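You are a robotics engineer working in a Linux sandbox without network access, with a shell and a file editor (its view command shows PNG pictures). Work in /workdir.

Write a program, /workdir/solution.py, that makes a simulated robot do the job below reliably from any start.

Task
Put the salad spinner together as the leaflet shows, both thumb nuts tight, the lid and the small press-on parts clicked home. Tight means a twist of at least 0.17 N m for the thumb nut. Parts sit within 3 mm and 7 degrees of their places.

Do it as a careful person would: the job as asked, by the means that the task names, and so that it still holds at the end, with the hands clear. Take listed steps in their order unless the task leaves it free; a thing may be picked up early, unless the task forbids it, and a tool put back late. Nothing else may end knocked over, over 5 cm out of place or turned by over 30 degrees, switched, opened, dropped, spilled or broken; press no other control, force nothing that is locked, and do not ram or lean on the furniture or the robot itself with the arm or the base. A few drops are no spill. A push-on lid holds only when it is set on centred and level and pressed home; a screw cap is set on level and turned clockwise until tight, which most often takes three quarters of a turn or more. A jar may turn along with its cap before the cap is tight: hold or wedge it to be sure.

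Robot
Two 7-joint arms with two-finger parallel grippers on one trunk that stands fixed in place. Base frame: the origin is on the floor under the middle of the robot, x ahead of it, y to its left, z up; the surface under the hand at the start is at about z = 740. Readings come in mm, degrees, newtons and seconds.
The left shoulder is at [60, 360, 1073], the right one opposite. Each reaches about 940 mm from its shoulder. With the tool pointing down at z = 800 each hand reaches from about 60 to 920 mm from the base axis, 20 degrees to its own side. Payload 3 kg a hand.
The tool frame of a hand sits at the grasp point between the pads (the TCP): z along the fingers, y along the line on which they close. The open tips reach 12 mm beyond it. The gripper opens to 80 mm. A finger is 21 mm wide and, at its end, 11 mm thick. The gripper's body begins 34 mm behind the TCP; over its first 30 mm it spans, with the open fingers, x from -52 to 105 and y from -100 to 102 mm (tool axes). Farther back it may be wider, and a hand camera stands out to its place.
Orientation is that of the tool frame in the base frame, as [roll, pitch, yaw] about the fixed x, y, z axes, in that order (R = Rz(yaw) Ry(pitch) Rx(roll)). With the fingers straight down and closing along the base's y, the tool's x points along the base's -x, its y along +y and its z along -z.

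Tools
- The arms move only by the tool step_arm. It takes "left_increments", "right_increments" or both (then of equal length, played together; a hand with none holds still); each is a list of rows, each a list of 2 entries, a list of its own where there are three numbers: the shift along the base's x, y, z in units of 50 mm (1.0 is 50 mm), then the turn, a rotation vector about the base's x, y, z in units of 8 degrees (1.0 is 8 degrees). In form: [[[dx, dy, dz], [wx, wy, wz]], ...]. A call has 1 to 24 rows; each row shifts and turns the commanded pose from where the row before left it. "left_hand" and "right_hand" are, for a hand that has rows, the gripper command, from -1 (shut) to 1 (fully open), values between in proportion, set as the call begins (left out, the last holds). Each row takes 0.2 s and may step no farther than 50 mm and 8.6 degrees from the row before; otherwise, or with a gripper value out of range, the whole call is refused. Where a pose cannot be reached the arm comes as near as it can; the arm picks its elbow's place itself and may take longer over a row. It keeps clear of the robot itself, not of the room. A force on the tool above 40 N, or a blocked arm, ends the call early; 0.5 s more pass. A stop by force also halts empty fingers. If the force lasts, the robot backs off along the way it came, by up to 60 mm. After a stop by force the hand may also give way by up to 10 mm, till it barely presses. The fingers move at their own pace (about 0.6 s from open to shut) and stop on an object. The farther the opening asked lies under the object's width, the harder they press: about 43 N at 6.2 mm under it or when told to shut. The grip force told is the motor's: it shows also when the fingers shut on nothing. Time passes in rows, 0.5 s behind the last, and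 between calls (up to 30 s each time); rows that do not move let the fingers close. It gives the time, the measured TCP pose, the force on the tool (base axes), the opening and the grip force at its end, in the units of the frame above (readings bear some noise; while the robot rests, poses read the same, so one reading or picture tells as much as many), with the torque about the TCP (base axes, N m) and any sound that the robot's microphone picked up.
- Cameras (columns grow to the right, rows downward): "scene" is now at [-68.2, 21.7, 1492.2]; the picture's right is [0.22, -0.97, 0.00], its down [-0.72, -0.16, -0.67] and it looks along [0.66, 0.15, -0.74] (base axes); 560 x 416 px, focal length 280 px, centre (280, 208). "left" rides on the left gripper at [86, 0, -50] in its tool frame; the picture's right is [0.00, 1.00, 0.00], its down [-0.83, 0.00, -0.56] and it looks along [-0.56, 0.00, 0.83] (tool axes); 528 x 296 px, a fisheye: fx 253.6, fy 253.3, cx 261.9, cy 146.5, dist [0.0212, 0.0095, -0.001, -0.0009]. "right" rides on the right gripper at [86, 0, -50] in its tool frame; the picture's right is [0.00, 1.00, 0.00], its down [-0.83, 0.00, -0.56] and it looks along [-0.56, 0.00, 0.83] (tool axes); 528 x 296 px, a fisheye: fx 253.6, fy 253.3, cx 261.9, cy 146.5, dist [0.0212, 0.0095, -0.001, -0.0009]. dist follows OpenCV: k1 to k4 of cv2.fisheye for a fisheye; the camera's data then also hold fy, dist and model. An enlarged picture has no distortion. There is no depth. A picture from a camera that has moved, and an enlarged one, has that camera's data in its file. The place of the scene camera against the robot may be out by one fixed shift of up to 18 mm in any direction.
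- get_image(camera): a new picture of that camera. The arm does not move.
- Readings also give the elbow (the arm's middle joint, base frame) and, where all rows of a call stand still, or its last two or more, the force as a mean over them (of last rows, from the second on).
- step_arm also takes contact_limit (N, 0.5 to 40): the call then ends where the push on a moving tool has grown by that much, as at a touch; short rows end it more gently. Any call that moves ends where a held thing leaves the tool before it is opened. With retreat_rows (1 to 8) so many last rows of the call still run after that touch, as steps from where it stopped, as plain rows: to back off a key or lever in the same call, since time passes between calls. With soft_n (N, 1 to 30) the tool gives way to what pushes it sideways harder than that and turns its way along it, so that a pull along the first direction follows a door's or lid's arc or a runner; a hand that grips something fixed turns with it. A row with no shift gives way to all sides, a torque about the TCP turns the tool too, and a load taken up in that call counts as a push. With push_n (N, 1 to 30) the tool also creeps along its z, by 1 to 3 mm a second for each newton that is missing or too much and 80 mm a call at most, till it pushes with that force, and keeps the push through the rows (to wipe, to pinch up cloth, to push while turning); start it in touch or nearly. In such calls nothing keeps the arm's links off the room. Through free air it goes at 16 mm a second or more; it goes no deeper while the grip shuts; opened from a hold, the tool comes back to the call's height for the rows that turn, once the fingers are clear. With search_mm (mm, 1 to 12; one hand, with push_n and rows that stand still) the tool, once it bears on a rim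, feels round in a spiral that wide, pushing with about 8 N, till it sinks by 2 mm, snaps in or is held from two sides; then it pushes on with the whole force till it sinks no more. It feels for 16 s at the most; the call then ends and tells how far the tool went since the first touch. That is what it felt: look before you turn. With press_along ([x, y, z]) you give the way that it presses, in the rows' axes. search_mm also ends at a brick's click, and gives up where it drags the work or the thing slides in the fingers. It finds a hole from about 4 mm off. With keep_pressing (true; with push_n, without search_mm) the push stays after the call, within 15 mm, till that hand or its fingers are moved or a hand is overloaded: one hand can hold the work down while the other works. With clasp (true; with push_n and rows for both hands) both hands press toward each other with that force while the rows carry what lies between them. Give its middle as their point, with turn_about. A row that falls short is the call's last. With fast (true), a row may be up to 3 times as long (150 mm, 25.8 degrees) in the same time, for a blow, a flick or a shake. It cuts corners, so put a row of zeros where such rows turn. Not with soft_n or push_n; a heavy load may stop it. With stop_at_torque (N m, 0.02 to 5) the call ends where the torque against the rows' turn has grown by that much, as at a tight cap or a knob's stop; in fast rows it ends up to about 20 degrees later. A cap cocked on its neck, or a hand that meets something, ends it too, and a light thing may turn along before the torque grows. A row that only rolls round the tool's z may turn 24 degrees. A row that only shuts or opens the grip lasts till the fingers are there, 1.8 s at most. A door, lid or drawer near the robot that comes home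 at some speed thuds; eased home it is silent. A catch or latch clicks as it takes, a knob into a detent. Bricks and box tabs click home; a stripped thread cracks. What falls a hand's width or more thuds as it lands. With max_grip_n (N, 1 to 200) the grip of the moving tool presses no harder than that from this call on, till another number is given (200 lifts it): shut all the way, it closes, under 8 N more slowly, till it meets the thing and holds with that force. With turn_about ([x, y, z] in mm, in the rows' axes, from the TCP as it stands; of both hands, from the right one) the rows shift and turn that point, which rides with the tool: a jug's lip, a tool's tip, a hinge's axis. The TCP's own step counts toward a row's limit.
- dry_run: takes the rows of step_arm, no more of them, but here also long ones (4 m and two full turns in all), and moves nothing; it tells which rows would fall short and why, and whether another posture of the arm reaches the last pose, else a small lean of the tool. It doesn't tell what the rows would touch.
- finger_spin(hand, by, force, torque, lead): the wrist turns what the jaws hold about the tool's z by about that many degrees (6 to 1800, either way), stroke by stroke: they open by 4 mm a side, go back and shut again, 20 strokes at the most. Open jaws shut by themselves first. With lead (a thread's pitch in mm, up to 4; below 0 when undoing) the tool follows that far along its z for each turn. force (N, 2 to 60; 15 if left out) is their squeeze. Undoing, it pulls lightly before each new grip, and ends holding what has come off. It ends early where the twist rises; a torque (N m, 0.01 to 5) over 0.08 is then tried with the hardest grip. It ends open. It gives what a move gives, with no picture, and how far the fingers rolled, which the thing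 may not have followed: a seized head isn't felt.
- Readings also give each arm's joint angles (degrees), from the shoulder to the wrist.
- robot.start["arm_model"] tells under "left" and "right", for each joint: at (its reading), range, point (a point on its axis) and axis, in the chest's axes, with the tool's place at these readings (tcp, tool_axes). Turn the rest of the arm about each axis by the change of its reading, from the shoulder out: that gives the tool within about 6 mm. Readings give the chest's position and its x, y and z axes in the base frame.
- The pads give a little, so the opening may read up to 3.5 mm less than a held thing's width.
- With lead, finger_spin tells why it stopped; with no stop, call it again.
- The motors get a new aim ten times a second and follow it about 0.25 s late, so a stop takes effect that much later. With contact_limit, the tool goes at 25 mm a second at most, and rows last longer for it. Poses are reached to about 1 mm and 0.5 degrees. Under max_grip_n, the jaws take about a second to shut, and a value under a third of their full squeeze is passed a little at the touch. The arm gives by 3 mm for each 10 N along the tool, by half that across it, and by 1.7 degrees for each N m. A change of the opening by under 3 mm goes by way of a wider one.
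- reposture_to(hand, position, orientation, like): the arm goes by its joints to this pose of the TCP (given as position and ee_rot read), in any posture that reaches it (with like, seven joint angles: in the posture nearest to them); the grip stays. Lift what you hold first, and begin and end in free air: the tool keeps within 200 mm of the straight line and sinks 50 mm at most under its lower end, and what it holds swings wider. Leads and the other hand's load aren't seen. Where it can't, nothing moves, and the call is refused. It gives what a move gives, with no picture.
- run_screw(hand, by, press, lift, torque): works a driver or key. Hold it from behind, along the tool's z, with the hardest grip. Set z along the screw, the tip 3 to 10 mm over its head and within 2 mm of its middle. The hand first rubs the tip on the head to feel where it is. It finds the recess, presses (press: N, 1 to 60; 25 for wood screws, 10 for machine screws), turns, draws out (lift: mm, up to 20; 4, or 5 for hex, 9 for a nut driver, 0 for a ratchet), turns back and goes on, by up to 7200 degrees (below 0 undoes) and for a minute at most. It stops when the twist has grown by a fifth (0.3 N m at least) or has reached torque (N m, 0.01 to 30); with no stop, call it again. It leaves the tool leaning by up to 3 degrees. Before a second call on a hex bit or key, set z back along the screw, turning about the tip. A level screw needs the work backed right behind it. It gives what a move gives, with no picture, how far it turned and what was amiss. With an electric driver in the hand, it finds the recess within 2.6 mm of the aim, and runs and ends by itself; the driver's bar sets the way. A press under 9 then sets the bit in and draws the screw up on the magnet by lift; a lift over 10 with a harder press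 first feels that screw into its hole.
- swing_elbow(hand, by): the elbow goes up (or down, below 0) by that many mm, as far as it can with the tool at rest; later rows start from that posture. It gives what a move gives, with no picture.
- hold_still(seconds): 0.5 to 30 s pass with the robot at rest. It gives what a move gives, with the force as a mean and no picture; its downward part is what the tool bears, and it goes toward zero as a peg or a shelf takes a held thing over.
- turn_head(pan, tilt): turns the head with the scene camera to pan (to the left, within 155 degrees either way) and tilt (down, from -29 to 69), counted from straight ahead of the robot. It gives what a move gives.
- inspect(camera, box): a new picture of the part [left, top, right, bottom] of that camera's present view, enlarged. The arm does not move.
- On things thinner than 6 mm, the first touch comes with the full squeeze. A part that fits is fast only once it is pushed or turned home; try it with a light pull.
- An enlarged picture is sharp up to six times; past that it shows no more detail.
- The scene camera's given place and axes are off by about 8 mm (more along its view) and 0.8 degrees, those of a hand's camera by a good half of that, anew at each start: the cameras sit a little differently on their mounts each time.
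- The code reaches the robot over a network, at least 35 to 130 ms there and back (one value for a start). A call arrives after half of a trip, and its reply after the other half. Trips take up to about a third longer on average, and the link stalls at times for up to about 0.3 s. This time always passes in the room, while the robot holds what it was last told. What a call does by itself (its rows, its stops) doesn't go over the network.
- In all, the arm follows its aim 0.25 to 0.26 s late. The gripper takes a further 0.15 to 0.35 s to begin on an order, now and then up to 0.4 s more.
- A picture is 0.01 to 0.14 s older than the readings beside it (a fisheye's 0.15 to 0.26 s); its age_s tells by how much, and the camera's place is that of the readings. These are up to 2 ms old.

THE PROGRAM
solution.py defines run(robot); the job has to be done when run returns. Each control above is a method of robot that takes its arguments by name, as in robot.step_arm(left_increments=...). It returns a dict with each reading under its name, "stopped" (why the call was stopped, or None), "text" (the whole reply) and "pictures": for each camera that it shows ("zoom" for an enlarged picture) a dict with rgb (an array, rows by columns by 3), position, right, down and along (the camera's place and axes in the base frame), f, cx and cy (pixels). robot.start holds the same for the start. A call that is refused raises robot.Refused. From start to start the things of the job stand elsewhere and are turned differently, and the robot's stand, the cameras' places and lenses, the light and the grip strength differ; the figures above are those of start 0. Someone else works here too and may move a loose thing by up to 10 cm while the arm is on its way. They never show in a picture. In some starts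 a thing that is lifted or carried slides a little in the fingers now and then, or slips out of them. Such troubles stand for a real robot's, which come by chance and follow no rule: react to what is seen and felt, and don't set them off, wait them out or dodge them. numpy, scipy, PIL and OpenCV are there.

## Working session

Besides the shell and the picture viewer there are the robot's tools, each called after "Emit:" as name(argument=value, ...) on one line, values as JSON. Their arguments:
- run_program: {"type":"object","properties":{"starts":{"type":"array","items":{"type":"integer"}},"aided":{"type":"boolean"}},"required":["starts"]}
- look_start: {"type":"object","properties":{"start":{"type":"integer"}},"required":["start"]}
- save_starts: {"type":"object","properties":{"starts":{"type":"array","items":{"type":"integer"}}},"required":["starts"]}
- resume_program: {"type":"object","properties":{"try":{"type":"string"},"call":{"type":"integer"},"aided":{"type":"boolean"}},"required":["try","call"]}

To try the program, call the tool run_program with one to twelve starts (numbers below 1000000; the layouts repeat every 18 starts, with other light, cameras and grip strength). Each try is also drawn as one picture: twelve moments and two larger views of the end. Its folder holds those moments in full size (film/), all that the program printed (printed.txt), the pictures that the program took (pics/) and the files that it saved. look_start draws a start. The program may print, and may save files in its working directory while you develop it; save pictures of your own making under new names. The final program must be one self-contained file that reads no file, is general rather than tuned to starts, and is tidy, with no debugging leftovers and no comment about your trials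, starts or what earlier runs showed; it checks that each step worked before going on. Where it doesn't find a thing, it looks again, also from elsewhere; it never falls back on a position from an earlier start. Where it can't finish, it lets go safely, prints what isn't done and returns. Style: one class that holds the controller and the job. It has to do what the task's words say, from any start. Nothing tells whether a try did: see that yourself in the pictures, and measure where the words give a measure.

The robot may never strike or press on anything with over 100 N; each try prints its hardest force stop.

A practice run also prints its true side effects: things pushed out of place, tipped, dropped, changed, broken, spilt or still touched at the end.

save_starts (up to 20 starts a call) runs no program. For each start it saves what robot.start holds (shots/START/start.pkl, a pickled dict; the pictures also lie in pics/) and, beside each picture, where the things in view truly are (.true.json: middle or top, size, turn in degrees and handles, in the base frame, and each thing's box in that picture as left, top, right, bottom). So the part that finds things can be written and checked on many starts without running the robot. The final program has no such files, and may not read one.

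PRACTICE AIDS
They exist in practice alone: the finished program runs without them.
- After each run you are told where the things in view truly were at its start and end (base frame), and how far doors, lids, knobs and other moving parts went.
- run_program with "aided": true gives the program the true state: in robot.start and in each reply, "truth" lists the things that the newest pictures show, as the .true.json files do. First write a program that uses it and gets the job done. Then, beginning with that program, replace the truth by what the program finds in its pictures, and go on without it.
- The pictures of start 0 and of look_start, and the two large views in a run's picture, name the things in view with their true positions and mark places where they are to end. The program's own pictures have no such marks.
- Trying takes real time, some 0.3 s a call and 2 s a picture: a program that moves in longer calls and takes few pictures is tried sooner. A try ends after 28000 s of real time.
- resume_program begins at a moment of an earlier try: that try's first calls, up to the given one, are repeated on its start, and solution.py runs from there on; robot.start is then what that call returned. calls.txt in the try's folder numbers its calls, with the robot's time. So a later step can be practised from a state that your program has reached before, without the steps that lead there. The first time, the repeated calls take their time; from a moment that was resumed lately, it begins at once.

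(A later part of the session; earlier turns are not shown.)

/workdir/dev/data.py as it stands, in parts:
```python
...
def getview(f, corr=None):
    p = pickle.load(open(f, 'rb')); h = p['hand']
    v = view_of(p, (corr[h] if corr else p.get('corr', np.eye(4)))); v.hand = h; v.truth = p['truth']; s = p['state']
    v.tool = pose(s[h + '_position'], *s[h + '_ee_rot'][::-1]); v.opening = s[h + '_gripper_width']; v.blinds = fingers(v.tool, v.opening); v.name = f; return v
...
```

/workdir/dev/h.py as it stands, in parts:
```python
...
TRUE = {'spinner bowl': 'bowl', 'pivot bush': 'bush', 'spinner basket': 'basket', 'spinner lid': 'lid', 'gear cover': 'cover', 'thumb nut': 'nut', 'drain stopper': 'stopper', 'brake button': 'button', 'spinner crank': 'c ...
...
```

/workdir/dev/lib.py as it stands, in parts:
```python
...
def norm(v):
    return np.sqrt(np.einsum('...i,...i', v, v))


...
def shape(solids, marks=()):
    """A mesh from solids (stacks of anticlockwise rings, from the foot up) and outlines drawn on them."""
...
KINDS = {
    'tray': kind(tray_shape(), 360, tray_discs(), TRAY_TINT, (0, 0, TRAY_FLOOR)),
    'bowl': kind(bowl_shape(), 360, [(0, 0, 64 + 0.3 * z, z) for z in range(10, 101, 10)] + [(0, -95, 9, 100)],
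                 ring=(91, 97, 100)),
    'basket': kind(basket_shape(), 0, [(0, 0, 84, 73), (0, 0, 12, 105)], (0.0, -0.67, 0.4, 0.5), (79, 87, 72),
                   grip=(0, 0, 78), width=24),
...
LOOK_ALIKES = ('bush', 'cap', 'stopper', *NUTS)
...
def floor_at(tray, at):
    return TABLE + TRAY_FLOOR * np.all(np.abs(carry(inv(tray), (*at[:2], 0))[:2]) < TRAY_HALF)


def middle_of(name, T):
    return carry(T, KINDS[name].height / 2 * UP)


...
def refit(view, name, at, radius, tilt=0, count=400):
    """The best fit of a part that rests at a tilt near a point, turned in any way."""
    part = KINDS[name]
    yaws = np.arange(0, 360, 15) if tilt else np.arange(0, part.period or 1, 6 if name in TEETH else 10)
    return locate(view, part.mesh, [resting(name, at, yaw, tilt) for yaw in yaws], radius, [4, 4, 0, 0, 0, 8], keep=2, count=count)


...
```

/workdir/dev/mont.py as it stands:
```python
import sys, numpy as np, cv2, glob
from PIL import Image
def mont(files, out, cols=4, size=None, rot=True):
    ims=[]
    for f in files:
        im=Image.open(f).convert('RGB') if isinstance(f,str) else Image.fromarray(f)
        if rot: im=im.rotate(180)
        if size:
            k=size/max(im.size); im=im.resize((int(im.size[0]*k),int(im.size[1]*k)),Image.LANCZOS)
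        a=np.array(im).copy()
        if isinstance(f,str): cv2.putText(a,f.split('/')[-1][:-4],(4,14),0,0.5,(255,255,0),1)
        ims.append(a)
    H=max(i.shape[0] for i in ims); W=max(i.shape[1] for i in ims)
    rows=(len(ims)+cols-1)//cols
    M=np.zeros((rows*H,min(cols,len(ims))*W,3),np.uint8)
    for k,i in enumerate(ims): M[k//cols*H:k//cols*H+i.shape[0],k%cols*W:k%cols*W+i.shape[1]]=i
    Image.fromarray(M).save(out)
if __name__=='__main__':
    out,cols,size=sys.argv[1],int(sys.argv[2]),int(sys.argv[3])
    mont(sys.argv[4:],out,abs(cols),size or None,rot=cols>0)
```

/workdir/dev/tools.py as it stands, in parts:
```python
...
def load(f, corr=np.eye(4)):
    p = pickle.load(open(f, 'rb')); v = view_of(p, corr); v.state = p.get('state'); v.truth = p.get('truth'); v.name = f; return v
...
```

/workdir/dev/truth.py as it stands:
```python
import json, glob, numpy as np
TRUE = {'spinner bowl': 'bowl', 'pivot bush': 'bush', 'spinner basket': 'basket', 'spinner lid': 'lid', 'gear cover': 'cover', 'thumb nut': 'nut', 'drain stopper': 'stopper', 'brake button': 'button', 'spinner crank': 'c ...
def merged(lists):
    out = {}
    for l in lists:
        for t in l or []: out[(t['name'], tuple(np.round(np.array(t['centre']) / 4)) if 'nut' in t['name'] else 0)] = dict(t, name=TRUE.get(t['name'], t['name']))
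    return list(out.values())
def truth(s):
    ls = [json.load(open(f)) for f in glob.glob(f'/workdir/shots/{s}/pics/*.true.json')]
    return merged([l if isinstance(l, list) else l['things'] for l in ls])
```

View /workdir/v/m.png

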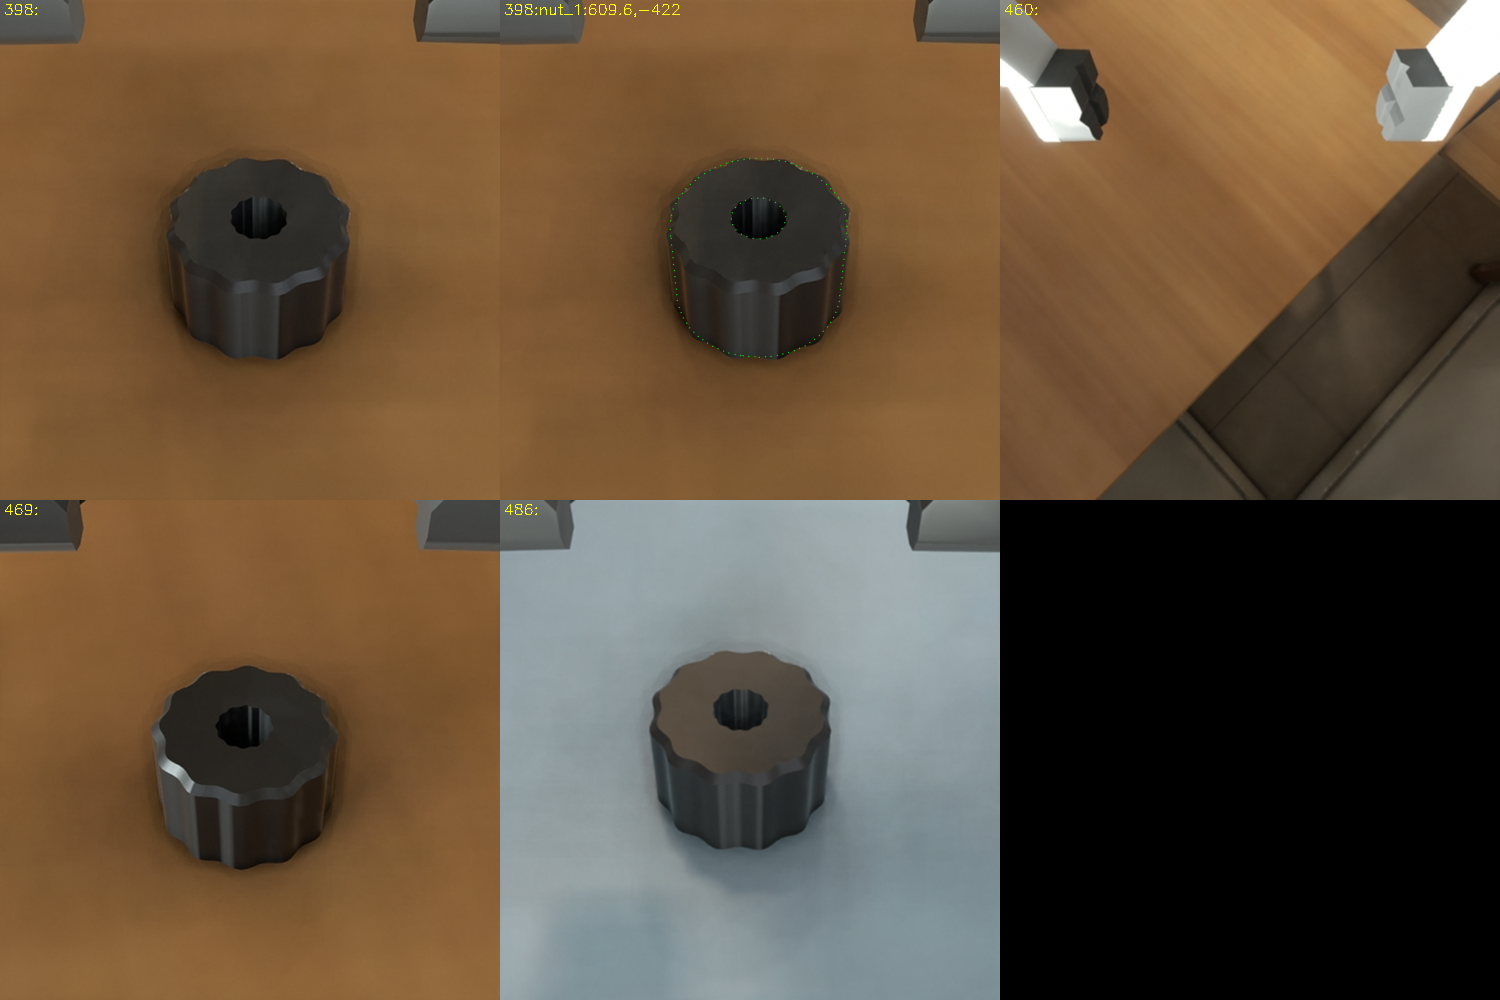

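```bash
cd /workdir/dev; cat > t25.py <<'EOF'
from data import *
import re, collections
from multiprocessing import Pool
def cases():
    for run in sorted(glob.glob('/workdir/runs/03[79]_*') + glob.glob('/workdir/runs/043_*')):
        name = None
        for l in open(run + '/log.txt'):
            m = re.search(r'PLAN (.*?) \[', l)
            if m: name = m[1]
            m = re.match(r'#(\d+) .*inspect picture<examine', l)
            if m and KINDS[name].radius < 60: yield run, int(m[1]), name
def shrink(v, k):
    rgb = cv2.resize(v.rgb, None, fx=k, fy=k, interpolation=cv2.INTER_AREA); k = rgb.shape[0] / v.rgb.shape[0]
    return Record(**{**vars(v), 'rgb': rgb, 'tone': cv2.GaussianBlur(np.log(rgb.astype(np.float32) + 20), (0, 0), 0.8), 'f': v.f * k, 'centre': (v.centre + .5) * k - .5})
def one(c):
    run, n, name = c; f = run + '/p%04d.pkl' % n; v = getview(f); job = pickle.load(open(f, 'rb'))['job']; was = job['things'][name]
    at = middle_of(name, was); at[2] = floor_at(job['things']['tray'], at); r = KINDS[name].radius
    there = [t for t in v.truth if TRUE.get(t['name'], t['name']) == name.rstrip(' 12') and norm(np.array(t['centre'][:2]) - at[:2]) < 22]
    out = []
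    for k in (1, (2 * r + 40) / (2 * r + 90)):
        w = shrink(v, k); rivals = [o for o in LOOK_ALIKES if name in LOOK_ALIKES and o[:3] != name[:3] and o != 'nut 2']
        own = max(refit(w, name, at, 9, t).score for t in (0, *KINDS[name].rests))
        out += [own, max([refit(w, o, at, 9, t).score for o in rivals for t in (0, *KINDS[o].rests)], default=0)]
    return name.rstrip(' 12'), bool(there), out, run[-11:], n
if __name__ == '__main__':
    R = collections.defaultdict(list)
    for name, there, out, run, n in Pool(2).imap(one, list(cases())):
        if there: R[name].append(out)
        else: print('absent', name, np.round(out, 2), run, n)
    for name, a in R.items():
        a = np.array(a); print(name, len(a), 'old: min %.2f med %.2f margin %.2f' % (a[:, 0].min(), np.median(a[:, 0]), (a[:, 0] - a[:, 1]).min()), ' new: min %.2f med %.2f margin %.2f' % (a[:, 2].min(), np.median(a[:, 2]), (a[:, 2] - a[:, 3]).min()))
EOF
export OMP_NUM_THREADS=1 OPENBLAS_NUM_THREADS=1; timeout 570 python t25.py
```

```text
absent bush [0.01 0.01 0.02 0.02] /037_start0 47
absent nut [0.01 0.01 0.01 0.01] /039_start0 296
absent nut [0.54 0.58 0.48 0.48] 039_start11 738
absent nut [0.13 0.2  0.16 0.2 ] 039_start11 742
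absent nut [0.26 0.28 0.28 0.25] 039_start11 778
absent nut [0.56 0.58 0.44 0.61] 039_start11 814
absent nut [0.07 0.12 0.1  0.16] 039_start11 818
absent grip [0. 0. 0. 0.] 043_start14 766
absent bush [0.   0.   0.01 0.01] /043_start3 63
bush 29 old: min 0.42 med 0.84 margin 0.04  new: min 0.49 med 0.82 margin 0.04
small gear 25 old: min 0.51 med 0.58 margin 0.51  new: min 0.60 med 0.64 margin 0.60
idler gear 36 old: min 0.51 med 0.56 margin 0.51  new: min 0.54 med 0.64 margin 0.54
large gear 13 old: min 0.22 med 0.58 margin 0.22  new: min 0.27 med 0.65 margin 0.27
nut 26 old: min 0.00 med 0.47 margin 0.00  new: min 0.00 med 0.61 margin 0.00
button 10 old: min 0.57 med 0.65 margin 0.57  new: min 0.69 med 0.74 margin 0.69
stopper 8 old: min 0.58 med 0.68 margin 0.25  new: min 0.70 med 0.79 margin 0.27
crank 8 old: min 0.54 med 0.79 margin 0.54  new: min 0.74 med 0.81 margin 0.74
cap 7 old: min 0.41 med 0.50 margin 0.10  new: min 0.51 med 0.59 margin 0.11
grip 13 old: min 0.39 med 0.58 margin 0.39  new: min 0.50 med 0.69 margin 0.50
```

```bash
cd /workdir; wc src/*.py; cat src/d_job.py
```

```text
  324  1958 14278 src/a_geometry.py
  306  2312 16351 src/b_parts.py
  221  1740 12393 src/c_survey.py
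  755  4816 41905 src/d_job.py
 1606 10826 84927 total


class SpinnerJob:
    """Puts the salad spinner together.

    The left hand assembles; the right one brings far parts within its reach.
    A step that does not work raises RuntimeError; the part is then looked for again and the step repeated.
    """

    def __init__(self, robot):
        self.robot, self.now, self.clicked = robot, robot.start, False
        self.things, self.fitted, self.held, self.to_do = {}, ['bowl'], {}, list(SEATS)
        self.ground = self.leaflet = None
        self.seatable, self.missed, self.empty = {}, [], []
        self.correction, self.lens, self.mount = {}, {}, {}
        for hand in SHOULDERS:
            self.correction[hand] = np.eye(4)
            self.lens[hand] = view_of(robot.start['pictures'][hand], np.eye(4))
            self.mount[hand] = inv(self.tool(hand)) @ self.lens[hand].given

    # ------------------------------------------------------------ moving

    def call(self, control, **arguments):
        try:
            reply = getattr(self.robot, control)(**arguments)
        except self.robot.Refused as refusal:
            raise RuntimeError(f'{control} was refused: {refusal}') from refusal
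        self.now = {**self.now, **reply}
        self.clicked |= 'snap' in str(reply.get('heard'))
        return reply

    def tool(self, hand):
        return pose(self.now[hand + '_position'], *self.now[hand + '_ee_rot'][::-1])

    def opening(self, hand):
        return self.now[hand + '_gripper_width']

    def play(self, hand, steps, opening=None, **options):
        """Run steps (shift and turn); False if they ended at a touch or a twist that was asked for."""
        if opening is not None:
            options[hand + '_hand'] = float(np.clip(opening / 40 - 1, -1, 1))
        rows = [[list(map(float, s[:3] / 50)), list(map(float, s[3:] / 8))] for s in np.array(steps, float)]
        for first in range(0, len(rows), 24):
            stopped = self.call('step_arm', **{hand + '_increments': rows[first:first + 24]}, **options)['stopped']
            if hand in self.held and self.opening(hand) < self.held[hand].width - 5:
                raise RuntimeError(f'the {self.held.pop(hand).name} slipped out of the fingers')
            if stopped and not options.keys() & {'contact_limit', 'stop_at_torque', 'push_n'}:
                raise RuntimeError(f'the {hand} arm was stopped: {stopped}')
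            if stopped:
                return False
        return True

    def go(self, hand, *goals, stride=40.0, rest=0, **options):
        """Move through some poses, the wrist turning within its range."""
        ends, steps = [], []
        for T in (self.tool(hand), *goals):
            heading = bearing(T[:3, 3] - SHOULDERS[hand]) + WRIST_MIDDLE[hand] + wrist_turn(hand, T)
            ends.append(np.r_[T[:3, 3], heading, tool_angles(T)[1:]])
        for start, end in zip(ends, ends[1:]):
            count = int(max(norm((end - start)[:3]) / stride, np.abs(end - start)[3:].sum() / 8.4)) + 1
            poses = [pose(p[:3], *p[3:]) @ pose(roll=180) for p in np.linspace(start, end, count + 1)]
            steps += [between(a, b) for a, b in zip(poses, poses[1:])]
        return self.play(hand, steps + [np.zeros(6)] * rest, **options)

    def roll(self, by, stride, **options):
        """Turn the upright left tool clockwise."""
        rows = int(abs(by) / stride) + 1
        return self.play('left', [np.r_[0, 0, 0, -UP * by / rows]] * rows, **options)

    def settle(self, hand, goal, tolerance):
        for _ in range(10):
            error = between(self.tool(hand), goal)
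            if norm(error[:2]) < tolerance and abs(error[2]) < 3 * tolerance and norm(error[3:]) < 1.5 * tolerance:
                return
            rows = int(max(norm(error[:3]) / 40, norm(error[3:]) / 8)) + 1
            self.play(hand, [(0.8 if rows == 1 else 1 / rows) * error] * rows)

    def squeeze(self, hand, opening, **options):
        self.play(hand, [np.zeros(6)], opening, **options)

    def over_all(self, hand):
        """The height at which the hand, with what it holds, passes over everything."""
        hang = KINDS[self.held[hand].name].grip[2] + 10 if hand in self.held else 20
        return max([TABLE + 110, *(discs_of(*thing)[:, 3].max() for thing in self.things.items())]) + hang + 25

    def lift_elbow(self, hand):
        """Bring the elbow back up where it has swung aside, which would lead the arm to a joint's limit."""
        for _ in range(3):
            if 20 < abs(self.now[hand + '_joint angles'][2]) < 90:
                with suppress(RuntimeError):
                    self.call('swing_elbow', hand=hand, by=200)

    def travel(self, hand, goal, opening=None, rest=2):
        """Go up, across and down to a pose, the last part feeling for anything in the way."""
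        here, height = self.tool(hand), self.over_all(hand)
        if here[2, 3] < height - 30:
            self.go(hand, raised(here, 30), stride=15)
        above = raised(goal, max(0, height - goal[2, 3]))
        self.go(hand, raised(here, max(0, height - here[2, 3])), above, opening=opening, rest=rest * (goal[2, 3] >= height))
        self.lift_elbow(hand)
        if goal[2, 3] < height:
            if norm(between(self.tool(hand), above)[:3]) > 20:
                raise RuntimeError(f'the {hand} arm fell short')
            discs = self.obstacles()
            near = discs[norm(discs[:, :2] - goal[:2, 3]) < discs[:, 2] + 220]
            free = raised(goal, max(0, height - discs[:, 3].max() + max(near[:, 3], default=TABLE) - 15 - goal[2, 3]))
            self.go(hand, free, stride=30, rest=rest * (free[2, 3] <= goal[2, 3]))
            if free[2, 3] > goal[2, 3] and not self.go(hand, goal, stride=10, rest=rest, contact_limit=4):
                raise RuntimeError(f'something is in the way of the {hand} hand')

    def park(self, hand):
        side = np.sign(SHOULDERS[hand][1])
        goal = tool_pose((600, 620 * side, 1090), 180 - 90 * side)
        if norm(between(self.tool(hand), goal)[:3]) > 30:
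            self.travel(hand, goal, rest=0)
        if norm(between(self.tool(hand), goal)[:3]) > 30 or abs(self.now[hand + '_joint angles'][2]) > 90:
            self.go(hand, raised(self.tool(hand), 1090 - self.tool(hand)[2, 3]))
            self.call('reposture_to', hand=hand, position=goal[:3, 3].tolist(), orientation=[180, 0, float(yaw_of(goal))],
                      like=[-25 * float(side), 10, 0, 105, 0, 65, -45])
            self.lift_elbow(hand)

    def take_turn(self, hand):
        for other in SHOULDERS.keys() - {hand}:
            self.park(other)

    # ------------------------------------------------------------ looking

    def picture(self, hand, point, size):
        """An enlarged picture that spans about that size round a point."""
        local = carry(inv(self.tool(hand) @ self.mount[hand] @ self.correction[hand]), point)
        half = float(np.clip(self.lens[hand].f[0] * np.arctan(size / 2 / norm(local)), 44, 147))
        u, v = np.clip(pixels(self.lens[hand], local), half, np.array(self.lens[hand].rgb.shape[1::-1]) - half)
        reply = self.call('inspect', camera=hand, box=[int(u - half), int(v - half), int(u + half), int(v + half)])
        view = view_of(reply['pictures']['zoom'], self.correction[hand], fingers(self.tool(hand), self.opening(hand)))
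        view.hand = hand
        return view

    def viewpoint(self, hand, point, distance, heading, slant, off=34.0):
        """The tool pose from which the camera sees the point from that side, slanting from the vertical."""
        T = tool_pose((0, 0, 0), heading, slant - off)
        eye = point + polar(distance * np.sin(np.radians(slant)), heading, distance * np.cos(np.radians(slant)))
        return pose(eye - carry(T, self.mount[hand][:3, 3])) @ T

    def from_above(self, hand, places, turn=10, level=TABLE):
        views = []
        self.take_turn(hand)
        for x, y in places:
            point = np.array([x, y, level])
            heading = bearing(point - SHOULDERS[hand]) + turn * np.sign(SHOULDERS[hand][1])
            self.travel(hand, self.viewpoint(hand, point, 330, heading, 10), None if hand in self.held else 80)
            views.append(self.picture(hand, point, 1000))
        return views

    def overview(self, turn=10, shift=0):
        return [view for hand in LOOKOUTS for view in self.from_above(hand, np.add(LOOKOUTS[hand], shift), turn)]

    def calibrate(self, hand, name, views):
        """Find how the hand's camera sits on its mount, from pictures all round a large part."""
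        for turn in (30, 60, 90):
            self.things[name] = large_thing([view for view in views if view.hand == hand], name, self.things['tray']).pose
            point, poses, close = carry(self.things[name], (0, 0, 20)), [], []
            for heading in bearing(point - SHOULDERS[hand]) + WRIST_MIDDLE[hand] + np.arange(-140, 141, 10):
                options = (self.viewpoint(hand, point, 140 + KINDS[name].radius, heading, slant, 31) for slant in (38, 30, 22, 14))
                poses += [T for T in options if reachable(hand, T) and self.room(hand, T, 80) > 10][:1]
            self.take_turn(hand)
            for k in np.linspace(0, len(poses) - 1, 4).round().astype(int) if poses else ():
                if not close:
                    self.travel(hand, raised(poses[k], 60), rest=0)
                self.go(hand, poses[k], stride=48, rest=2)
                close.append(self.picture(hand, point, 2.15 * KINDS[name].radius))
            f = calibrated(close, name, self.things[name]) if close else Record(score=0.0)
            if f.score > 0.5:
                self.correction[hand] = self.correction[hand] @ f.mount
                return
            views[:] = self.overview(turn)
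        raise RuntimeError(f'the {name} was not found')

    def survey(self):
        """Calibrate the cameras and find every thing."""
        views = self.overview()
        self.things['tray'] = large_thing(views, 'tray').pose
        self.leaflet = leaflet_in(views, self.things['tray'])
        self.calibrate('left', 'lid', views)
        self.calibrate('right', 'cover', views)
        for view in views:
            view.pose = view.given @ self.correction[view.hand]
        self.find(list(KINDS), views)
        self.leaflet = leaflet_in(views, self.things['tray'])
        outlines = [carry(T, KINDS[name].mesh.points)[:, :2] for name, T in self.things.items()]
        self.ground = cv2.convexHull(np.vstack(outlines).astype(np.float32))

    @property
    def frame(self):
        """The part by which the spinner as a whole is seen."""
        return 'lid' if 'lid' in self.fitted else 'bowl'

    def loose(self):
        return [name for name in KINDS if name not in self.fitted + [held.name for held in self.held.values()]]

    def note(self, name, T):
        """Note where a thing is; with a fitted one the whole spinner has moved."""
        if name in self.fitted and name in self.things:
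            moved = T @ inv(self.things[name])
            self.things.update({other: moved @ self.things[other] for other in self.fitted})
        self.things[name] = T

    def identify(self, names, views):
        """Note where the pictures show the named things; gives the names of those that they don't show."""
        missing, small = [], [name for name in names if KINDS[name].radius < 60]
        for name in (name for name in KINDS if name in names and name not in small):
            f = large_thing(views, name, self.things['tray'], SEATS[name].at[2] if name in self.fitted[1:] else 0)
            if f.score > 0.36:
                self.note(name, f.pose)
            else:
                missing.append(name)
        known = {name: T for name, T in self.things.items() if name not in small}
        found = {f.name: f.pose for f in small_things(views, small, known, self.empty)} if small else {}
        self.things.update(found)
        return missing + [name for name in small if name not in found]

    def look_on_top(self, name):
        """Look for a small part on the spinner; False if it is not there."""
        point = carry(self.things['lid'], LID_TOP * UP)
        self.take_turn('left')
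        self.travel('left', self.viewpoint('left', point, 240, bearing(point - SHOULDERS['left']) + 10, 10), 80)
        view = self.picture('left', point, 230)
        self.follow(view)
        view.blinds += self.blinds(name)
        taken = [self.things[other][:3, 3] for other in self.fitted[3:] if other in LOOK_ALIKES]
        f = on_top(view, name, self.things['lid'], 'cover' in self.fitted, taken + self.empty)
        if f.worth > 0.45:
            self.things[name] = f.pose
            if name in NUTS and norm((f.pose - self.homes(name)[0][1])[:2, 3]) < 5:
                self.fitted.append(name)
        return f.worth > 0.45

    def find(self, names, views, others=()):
        """Find things in the pictures, or else on the spinner or from other sides; the others are noted if they show."""
        missing = [name for name in self.identify([*names, *others], views) if name in names]
        if self.frame == 'lid' and 'lid' not in missing:
            missing = [name for name in missing if KINDS[name].radius > 60 or not self.look_on_top(name)]
        for turn, shift in ((25, 0), (50, -70), (90, 70)):
            if missing:
                missing = self.identify(missing, self.overview(turn, shift))
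        if missing:
            raise RuntimeError('not found: ' + ', '.join(missing))

    def blinds(self, but):
        """The fitted and the held parts, as things that can hide another."""
        poses = {name: self.things[name] for name in self.fitted[3:]}
        poses.update({held.name: self.tool(hand) @ held.pose for hand, held in self.held.items()})
        return [(KINDS[name].mesh, T) for name, T in poses.items() if name != but]

    def examine(self, hand, name):
        """Look closely at a loose part; False if it is not as it was thought to be."""
        part, was = KINDS[name], self.things[name]
        view = self.picture(hand, middle_of(name, was), 2 * part.radius + 40)
        at = middle_of(name, was)
        at[2] = floor_at(self.things['tray'], at)
        if carry(was, part.mesh.points)[:, 2].min() > TABLE + 6:
            fits = {(name, 0): locate(view, part.mesh, [was], 6, [2, 2, 3, 4, 4, 6], self.blinds(name))}
        else:
            rivals = [other for other in LOOK_ALIKES if name in LOOK_ALIKES and other not in self.fitted]
            fits = {(other, tilt): refit(view, other, at, 9, tilt) for other in {name, *rivals} for tilt in (0, *KINDS[other].rests)}
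        seen, tilt = max(fits, key=lambda key: fits[key].score + 0.08 * (key[0] == name) + 0.08 * (abs(key[1] - lean_of(was)) < 20))
        if fits[seen, tilt].score < 0.4:
            self.empty.append(middle_of(name, self.things.pop(name)))
< truncated lines 274-461 >
...(80, 45), (102, 75))]) + bowl
        for far, angle in product((25, 40, 65, 95), range(0, 360, 20)):
            shift = polar(far, angle)
            gain, reach = norm(bowl + shift - part) - norm(bowl - part), norm((bowl + shift - SHOULDERS['left'])[:2])
            if all(clearance(outline + share * shift, discs) > 3 for share in (0.5, 1)) and 420 < reach < 720:
                cost = 3 + far / 30
                starts = (tool_pose(bowl + polar(-112, angle, 102), angle + turn) for turn in (0, 180))
                options += [Record(cost=cost, promise=gain / 10 - cost, shove=shift, tool=T) for T in starts
                            if reachable('left', T) and self.room('left', T, 80) > 4][:1]
        return sorted(options, key=lambda option: -option.promise)[:12]

    def plan(self, name):
        """How to take a part; where the spinner leaves too little room for that, how to push it aside first."""
        best, things = self.way(name), self.things
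        best.shove = None
        for way in self.shoves(name) if best.cost > 9 and not self.on_spinner(things[name]) else ():
            self.things = {other: pose(way.shove * (other in self.fitted)) @ P for other, P in things.items()}
            way.cost, self.things = way.cost + self.way(name).cost, things
            if way.cost < best.cost:
                return way
        if best.cost == np.inf:
            raise RuntimeError(f'there is no room to take the {name}')
        return best

    # ------------------------------------------------------------ handling

    def sink(self, hand, goal, limit, stride=2.5):
        """Go down to a pose till the push grows by the limit; gives the height that is left."""
        self.go(hand, goal, stride=stride, contact_limit=limit)
        return self.tool(hand)[2, 3] - goal[2, 3]

    def grasp(self, name, way):
        hand, options = way.hand, grasps(name, self.things[name], [way.pitch], [way.offset])
        G = min((option.tool for option in options), key=lambda T: norm(between(T, way.tool)[3:]))
        self.settle(hand, raised(G, self.tool(hand)[2, 3] - G[2, 3]), 1.5)
        if self.sink(hand, raised(G, 5), 4, 5) > 4:
            raise RuntimeError(f'the fingers met something on their way to the {name}')
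        self.settle(hand, raised(G, 5), 0.8)
        self.sink(hand, G, 4)
        self.close_on(hand, name, way.width)
        origin = self.things.pop(name)
        taken = inv(self.tool(hand)) @ origin
        self.held[hand] = Record(name=name, width=self.opening(hand), origin=origin, taken=taken, pose=taken)

    def close_on(self, hand, name, width):
        self.squeeze(hand, 0)
        if not width - 6 < self.opening(hand) < width + 3:
            self.squeeze(hand, width + 14)
            raise RuntimeError(f'the {name} was not gripped')

    def let_go(self, hand, wider=8):
        held = self.held.pop(hand)
        self.things[held.name] = self.tool(hand) @ held.pose
        self.squeeze(hand, held.width + wider)

    def put_down(self, hand, T, rest):
        name = self.held[hand].name
        self.travel(hand, raised(T, 25), rest=0)
        if self.sink(hand, raised(T, 6), 4, 5) > 4 or self.sink(hand, raised(T, -4), 3) > 9:
            raise RuntimeError(f'the place for the {name} is not free')
        self.let_go(hand, 14)
        self.things[name] = rest

    def set_aside(self, hand):
        """Put a held part back where it was taken, or else on another free spot."""
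        held, others, tried = self.held[hand], self.obstacles(), []
        self.take_turn(hand)
        for spot in self.spots(hand, held.name, held.origin):
            for T, P in put_downs(hand, held.name, held.pose, spot, tool_angles(self.tool(hand))[1]):
                if hand in self.held and all(norm(spot - other) > 60 for other in tried) \
                        and self.may_release(hand, T, held.width, held.name, P, others):
                    tried.append(spot)
                    with suppress(RuntimeError):
                        self.put_down(hand, T, P)
        if hand in self.held:
            self.travel(hand, raised(held.origin @ inv(held.pose), 110))
            self.sink(hand, held.origin @ inv(held.pose), 4, 5)
            self.let_go(hand)

    def shove(self, way):
        """Push the spinner aside with the open fingers."""
        ahead = way.shove / norm(way.shove)
        self.take_turn('left')
        self.travel('left', way.tool, 80)
        self.go('left', pose(way.shove + 10 * ahead) @ way.tool, stride=4, contact_limit=12)
        self.go('left', pose(-15 * ahead) @ self.tool('left'))
        self.note('bowl', pose(way.shove) @ self.things['bowl'])
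        self.find([self.frame], self.from_above('left', [self.things['bowl'][:2, 3]], level=TABLE + 60))

    def fetch(self, name):
        """Get a part into the left hand, by way of another place where that is needed."""
        for _ in range(8):
            way = self.plan(name)
            if way.shove is not None:
                self.shove(way)
                continue
            self.take_turn(way.hand)
            top = carry(self.things[name], KINDS[name].mesh.points)[:, 2].max()
            self.missed.append(way.tool)
            self.travel(way.hand, raised(way.tool, max(40, top + 36 - way.tool[2, 3])), way.width + 10)
            if self.examine(way.hand, name):
                self.grasp(name, way)
            self.missed.pop()
            if way.hand in self.held:
                self.empty.clear()
                if way.rest is None:
                    return
                self.put_down(way.hand, way.release, way.rest)
        raise RuntimeError(f'the {name} could not be brought within reach')

    def aim(self, name):
        """Hold a part just over its home, look at both and line them up; gives the way to put it home."""
        seat, held = SEATS[name], self.held['left']
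        way = self.seating(name, held.pose)
        if way.cost == np.inf:
            raise RuntimeError(f'there is no room to fit the {name}')
        self.travel('left', raised(way.tool, {'basket': 110, 'small gear': 36, 'crank': 54}.get(name, seat.entry + 12)))
        view = self.picture('left', middle_of(name, self.tool('left') @ held.pose), 400)
        self.measure_hold('left', view)
        if name not in ('basket', 'lid'):
            self.follow(view)
        if seat.host not in ('bowl', 'lid', 'cover'):
            self.measure_seat(view, seat.host)
        way = self.seating(name, held.pose, way.tool)
        if self.sink('left', raised(way.tool, seat.entry + 3), 4, 5) > 6:
            raise RuntimeError(f'the {name} met something on its way')
        self.settle('left', raised(way.tool, seat.entry + 2), 0.35 if name == 'bush' else 0.6)
        return way

    def work_in(self, name, T):
        """Lower the held part till the tool has pose T, lifting or rocking it where it catches; False if it stays caught."""
        seat = SEATS[name]
        for attempt, limit in enumerate((5, 10, 10, 10)):
            left = self.sink('left', raised(T, -3), limit, 4) - 3
            if self.clicked or left < 3:
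                return True
            if attempt == 1 and name in (*TEETH, 'crank') and left < seat.entry - seat.short - 2:
                rocking = np.outer([2] * 4 + [-2] * 8 + [2] * 4, np.r_[0, 0, 0, UP])
                self.play('left', rocking, push_n=5, press_along=[0, 0, -1])
            elif attempt < 3:
                self.go('left', raised(T, left + 3))
                self.settle('left', raised(T, left + 2), 0.5)
        return left < min(9, seat.entry - seat.short - 3)

    def put_in(self, name):
        """Take a part and lower it onto its seat; gives its place on its host."""
        seat = SEATS[name]
        if name == 'lid':
            self.sight_key()
        self.fetch(name)
        for _ in range(3):
            way, self.clicked = self.aim(name), False
            if seat.short > seat.entry or self.work_in(name, raised(way.tool, seat.short)):
                return inv(self.things[seat.host]) @ way.home
        raise RuntimeError(f'the {name} does not go home')

    def check(self, name, place):
        """Rise, look at a part that was let go, and note it as fitted if it sits at that place on its host."""
        part, here, host = KINDS[name], self.tool('left'), SEATS[name].host
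        home = self.things[host] @ place
        self.go('left', raised(here, 25), raised(here, max(45, home[2, 3] + part.height + 30 - here[2, 3])), stride=15, rest=2)
        view = self.picture('left', middle_of(name, home), 400)
        if self.frame == 'lid':
            with suppress(RuntimeError):
                self.follow(view)
            home = self.things[host] @ place
        guesses = [home @ pose(yaw=turn) for turn in ((-8, -4, 0, 4, 8) if part.period else (0,))]
        f = locate(view, part.mesh, guesses, 12, [1, 1, 4, 3, 3, 4], self.blinds(name), (UP, here[:3, 1]))
        if f.score > 0.3 and norm((f.pose - home)[:3, 3]) < 4.5 and lean_of(f.pose) < 6 and (self.clicked or name != 'lid'):
            self.things[name] = pose(home[:3, 3], yaw_of(f.pose)) if self.frame == 'lid' \
                else pose((*f.pose[:2, 3], home[2, 3]), yaw_of(f.pose))
        elif self.clicked:
            self.things[name] = home
        else:
            self.things[name] = f.pose if f.score > 0.3 else self.things[name]
            raise RuntimeError(f'the {name} does not sit at home')
        self.fitted.append(name)

    def press(self, name, home):
        """Press on the middle of a part till it clicks."""
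        at = (-8, 0, LID_TOP) if name == 'lid' else (0, 0, KINDS[name].height)
        heading = yaw_of(home) + 180 if name == 'lid' else yaw_of(self.tool('left'))
        T = tool_pose(carry(home, at) + 12.3 * UP, heading)
        self.go('left', raised(self.tool('left'), 30), stride=15)
        self.squeeze('left', 24 if name == 'lid' else 0)
        self.go('left', raised(T, 12), stride=15)
        for limit in (6, 12, 20):
            if not self.clicked:
                self.sink('left', raised(T, -8), limit)

    def hover(self, name, turn):
        """Hold the open left fingers over a nut on its stud, with the wrist at that turn."""
        at = carry(self.homes(name)[0][1], 37 * UP)
        self.squeeze('left', KINDS[name].width + 11)
        if norm(self.tool('left')[:3, 3] - at) > 40:
            self.take_turn('left')
            self.travel('left', tool_pose(at, bearing(at - SHOULDERS['left']) + WRIST_MIDDLE['left'] + turn), rest=0)
        self.go('left', raised(self.tool('left'), at[2] - self.tool('left')[2, 3]))
        self.roll(wrist_turn('left', self.tool('left')) - turn, 22)

    def regrip(self, name):
        """Look at a nut on its stud and take it by its middle; gives its height over its seat."""
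        part = KINDS[name]
        self.play('left', np.zeros((2, 6)))
        view = self.picture('left', self.things[name][:3, 3], 400)
        self.follow(view)
        seat = self.homes(name)[0][1]
        f = locate(view, part.mesh, [raised(seat, by) for by in (0, 2, 4, 6)], 1.5, [0.7, 0.7, 2, 0, 0, 0])
        if f.score < 0.3:
            self.fitted.remove(name)
            del self.things[name]
            raise RuntimeError(f'the {name} is not on its stud')
        self.things[name] = f.pose
        G = tool_pose(carry(f.pose, part.grip + UP), yaw_of(self.tool('left')))
        self.go('left', raised(G, 14), G, stride=8)
        self.settle('left', G, 0.8)
        self.close_on('left', name, part.width)
        return f.pose[2, 3] - seat[2, 3]

    def tighten(self, name):
        """Twist a snug nut slowly; True once it has borne a twist well above the one that is asked for.

        Where the fingers slip first, the next grip tries a smaller twist.
        """
        for limit in TWISTS:
            self.hover(name, self.stroke(name)[0])
            self.regrip(name)
            if not self.roll(SWING, 3, push_n=5, stop_at_torque=limit) and 'torque' in self.now['stopped']:
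                return True
        return False

    def screw_on(self, name):
        """Start a nut on its stud, run it down stroke by stroke, and tighten it."""
        if name not in self.fitted:
            self.put_in(name)
            self.things[name] = self.tool('left') @ self.held.pop('left').pose
            self.fitted.append(name)
            self.roll(wrist_turn('left', self.tool('left')) - self.stroke(name)[1], 11.7, push_n=4, stop_at_torque=0.1)
        for _ in range(25):
            first, last = self.stroke(name)
            self.hover(name, first)
            height = self.regrip(name)
            if not self.roll(first - last, 11.7, push_n=4, stop_at_torque=0.1) and height < 2.5 and self.tighten(name):
                return
        raise RuntimeError(f'the {name} does not get tight')

    def insert(self, name):
        """Put a part on its seat and, if it is one that clicks, press it home."""
        place = self.put_in(name)
        self.let_go('left')
        if SEATS[name].clicks and not self.clicked:
            self.press(name, self.things[SEATS[name].host] @ place)
        self.check(name, place)

    # ------------------------------------------------------------ the job

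    def free_hands(self):
        for hand in SHOULDERS:
            if hand in self.held:
                self.set_aside(hand)
            elif self.opening(hand) < 30:
                self.squeeze(hand, self.opening(hand) + 10)

    def recover(self, name, thorough):
        """After a failed step, put down what is held and find the spinner and the loose parts anew."""
        if name in self.loose() and name in self.things and self.on_spinner(self.things[name]):
            if not thorough:
                return
            self.fetch(name)
        self.free_hands()
        needed = [self.frame] + [name] * (name not in self.fitted)
        self.find(needed, self.overview(), [other for other in self.loose() if other != name])

    def assemble(self):
        self.survey()
        for name in list(self.to_do):
            for attempt in range(7):
                try:
                    if attempt:
                        self.recover(name, thorough=attempt % 2 == 0 or name == 'lid')
                    (self.screw_on if name in NUTS else self.insert)(name)
                    self.to_do.remove(name)
                    break
                except RuntimeError as trouble:
                    print(f'{name}: {trouble}')
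            else:
                return

    def run(self):
        try:
            self.assemble()
        except RuntimeError as trouble:
            print(trouble)
        for last_step in (self.free_hands, lambda: self.park('left'), lambda: self.park('right')):
            with suppress(RuntimeError):
                last_step()
        print('Not done: ' + ', '.join(self.to_do) if self.to_do else 'The salad spinner is put together.')


def run(robot):
    SpinnerJob(robot).run()
```

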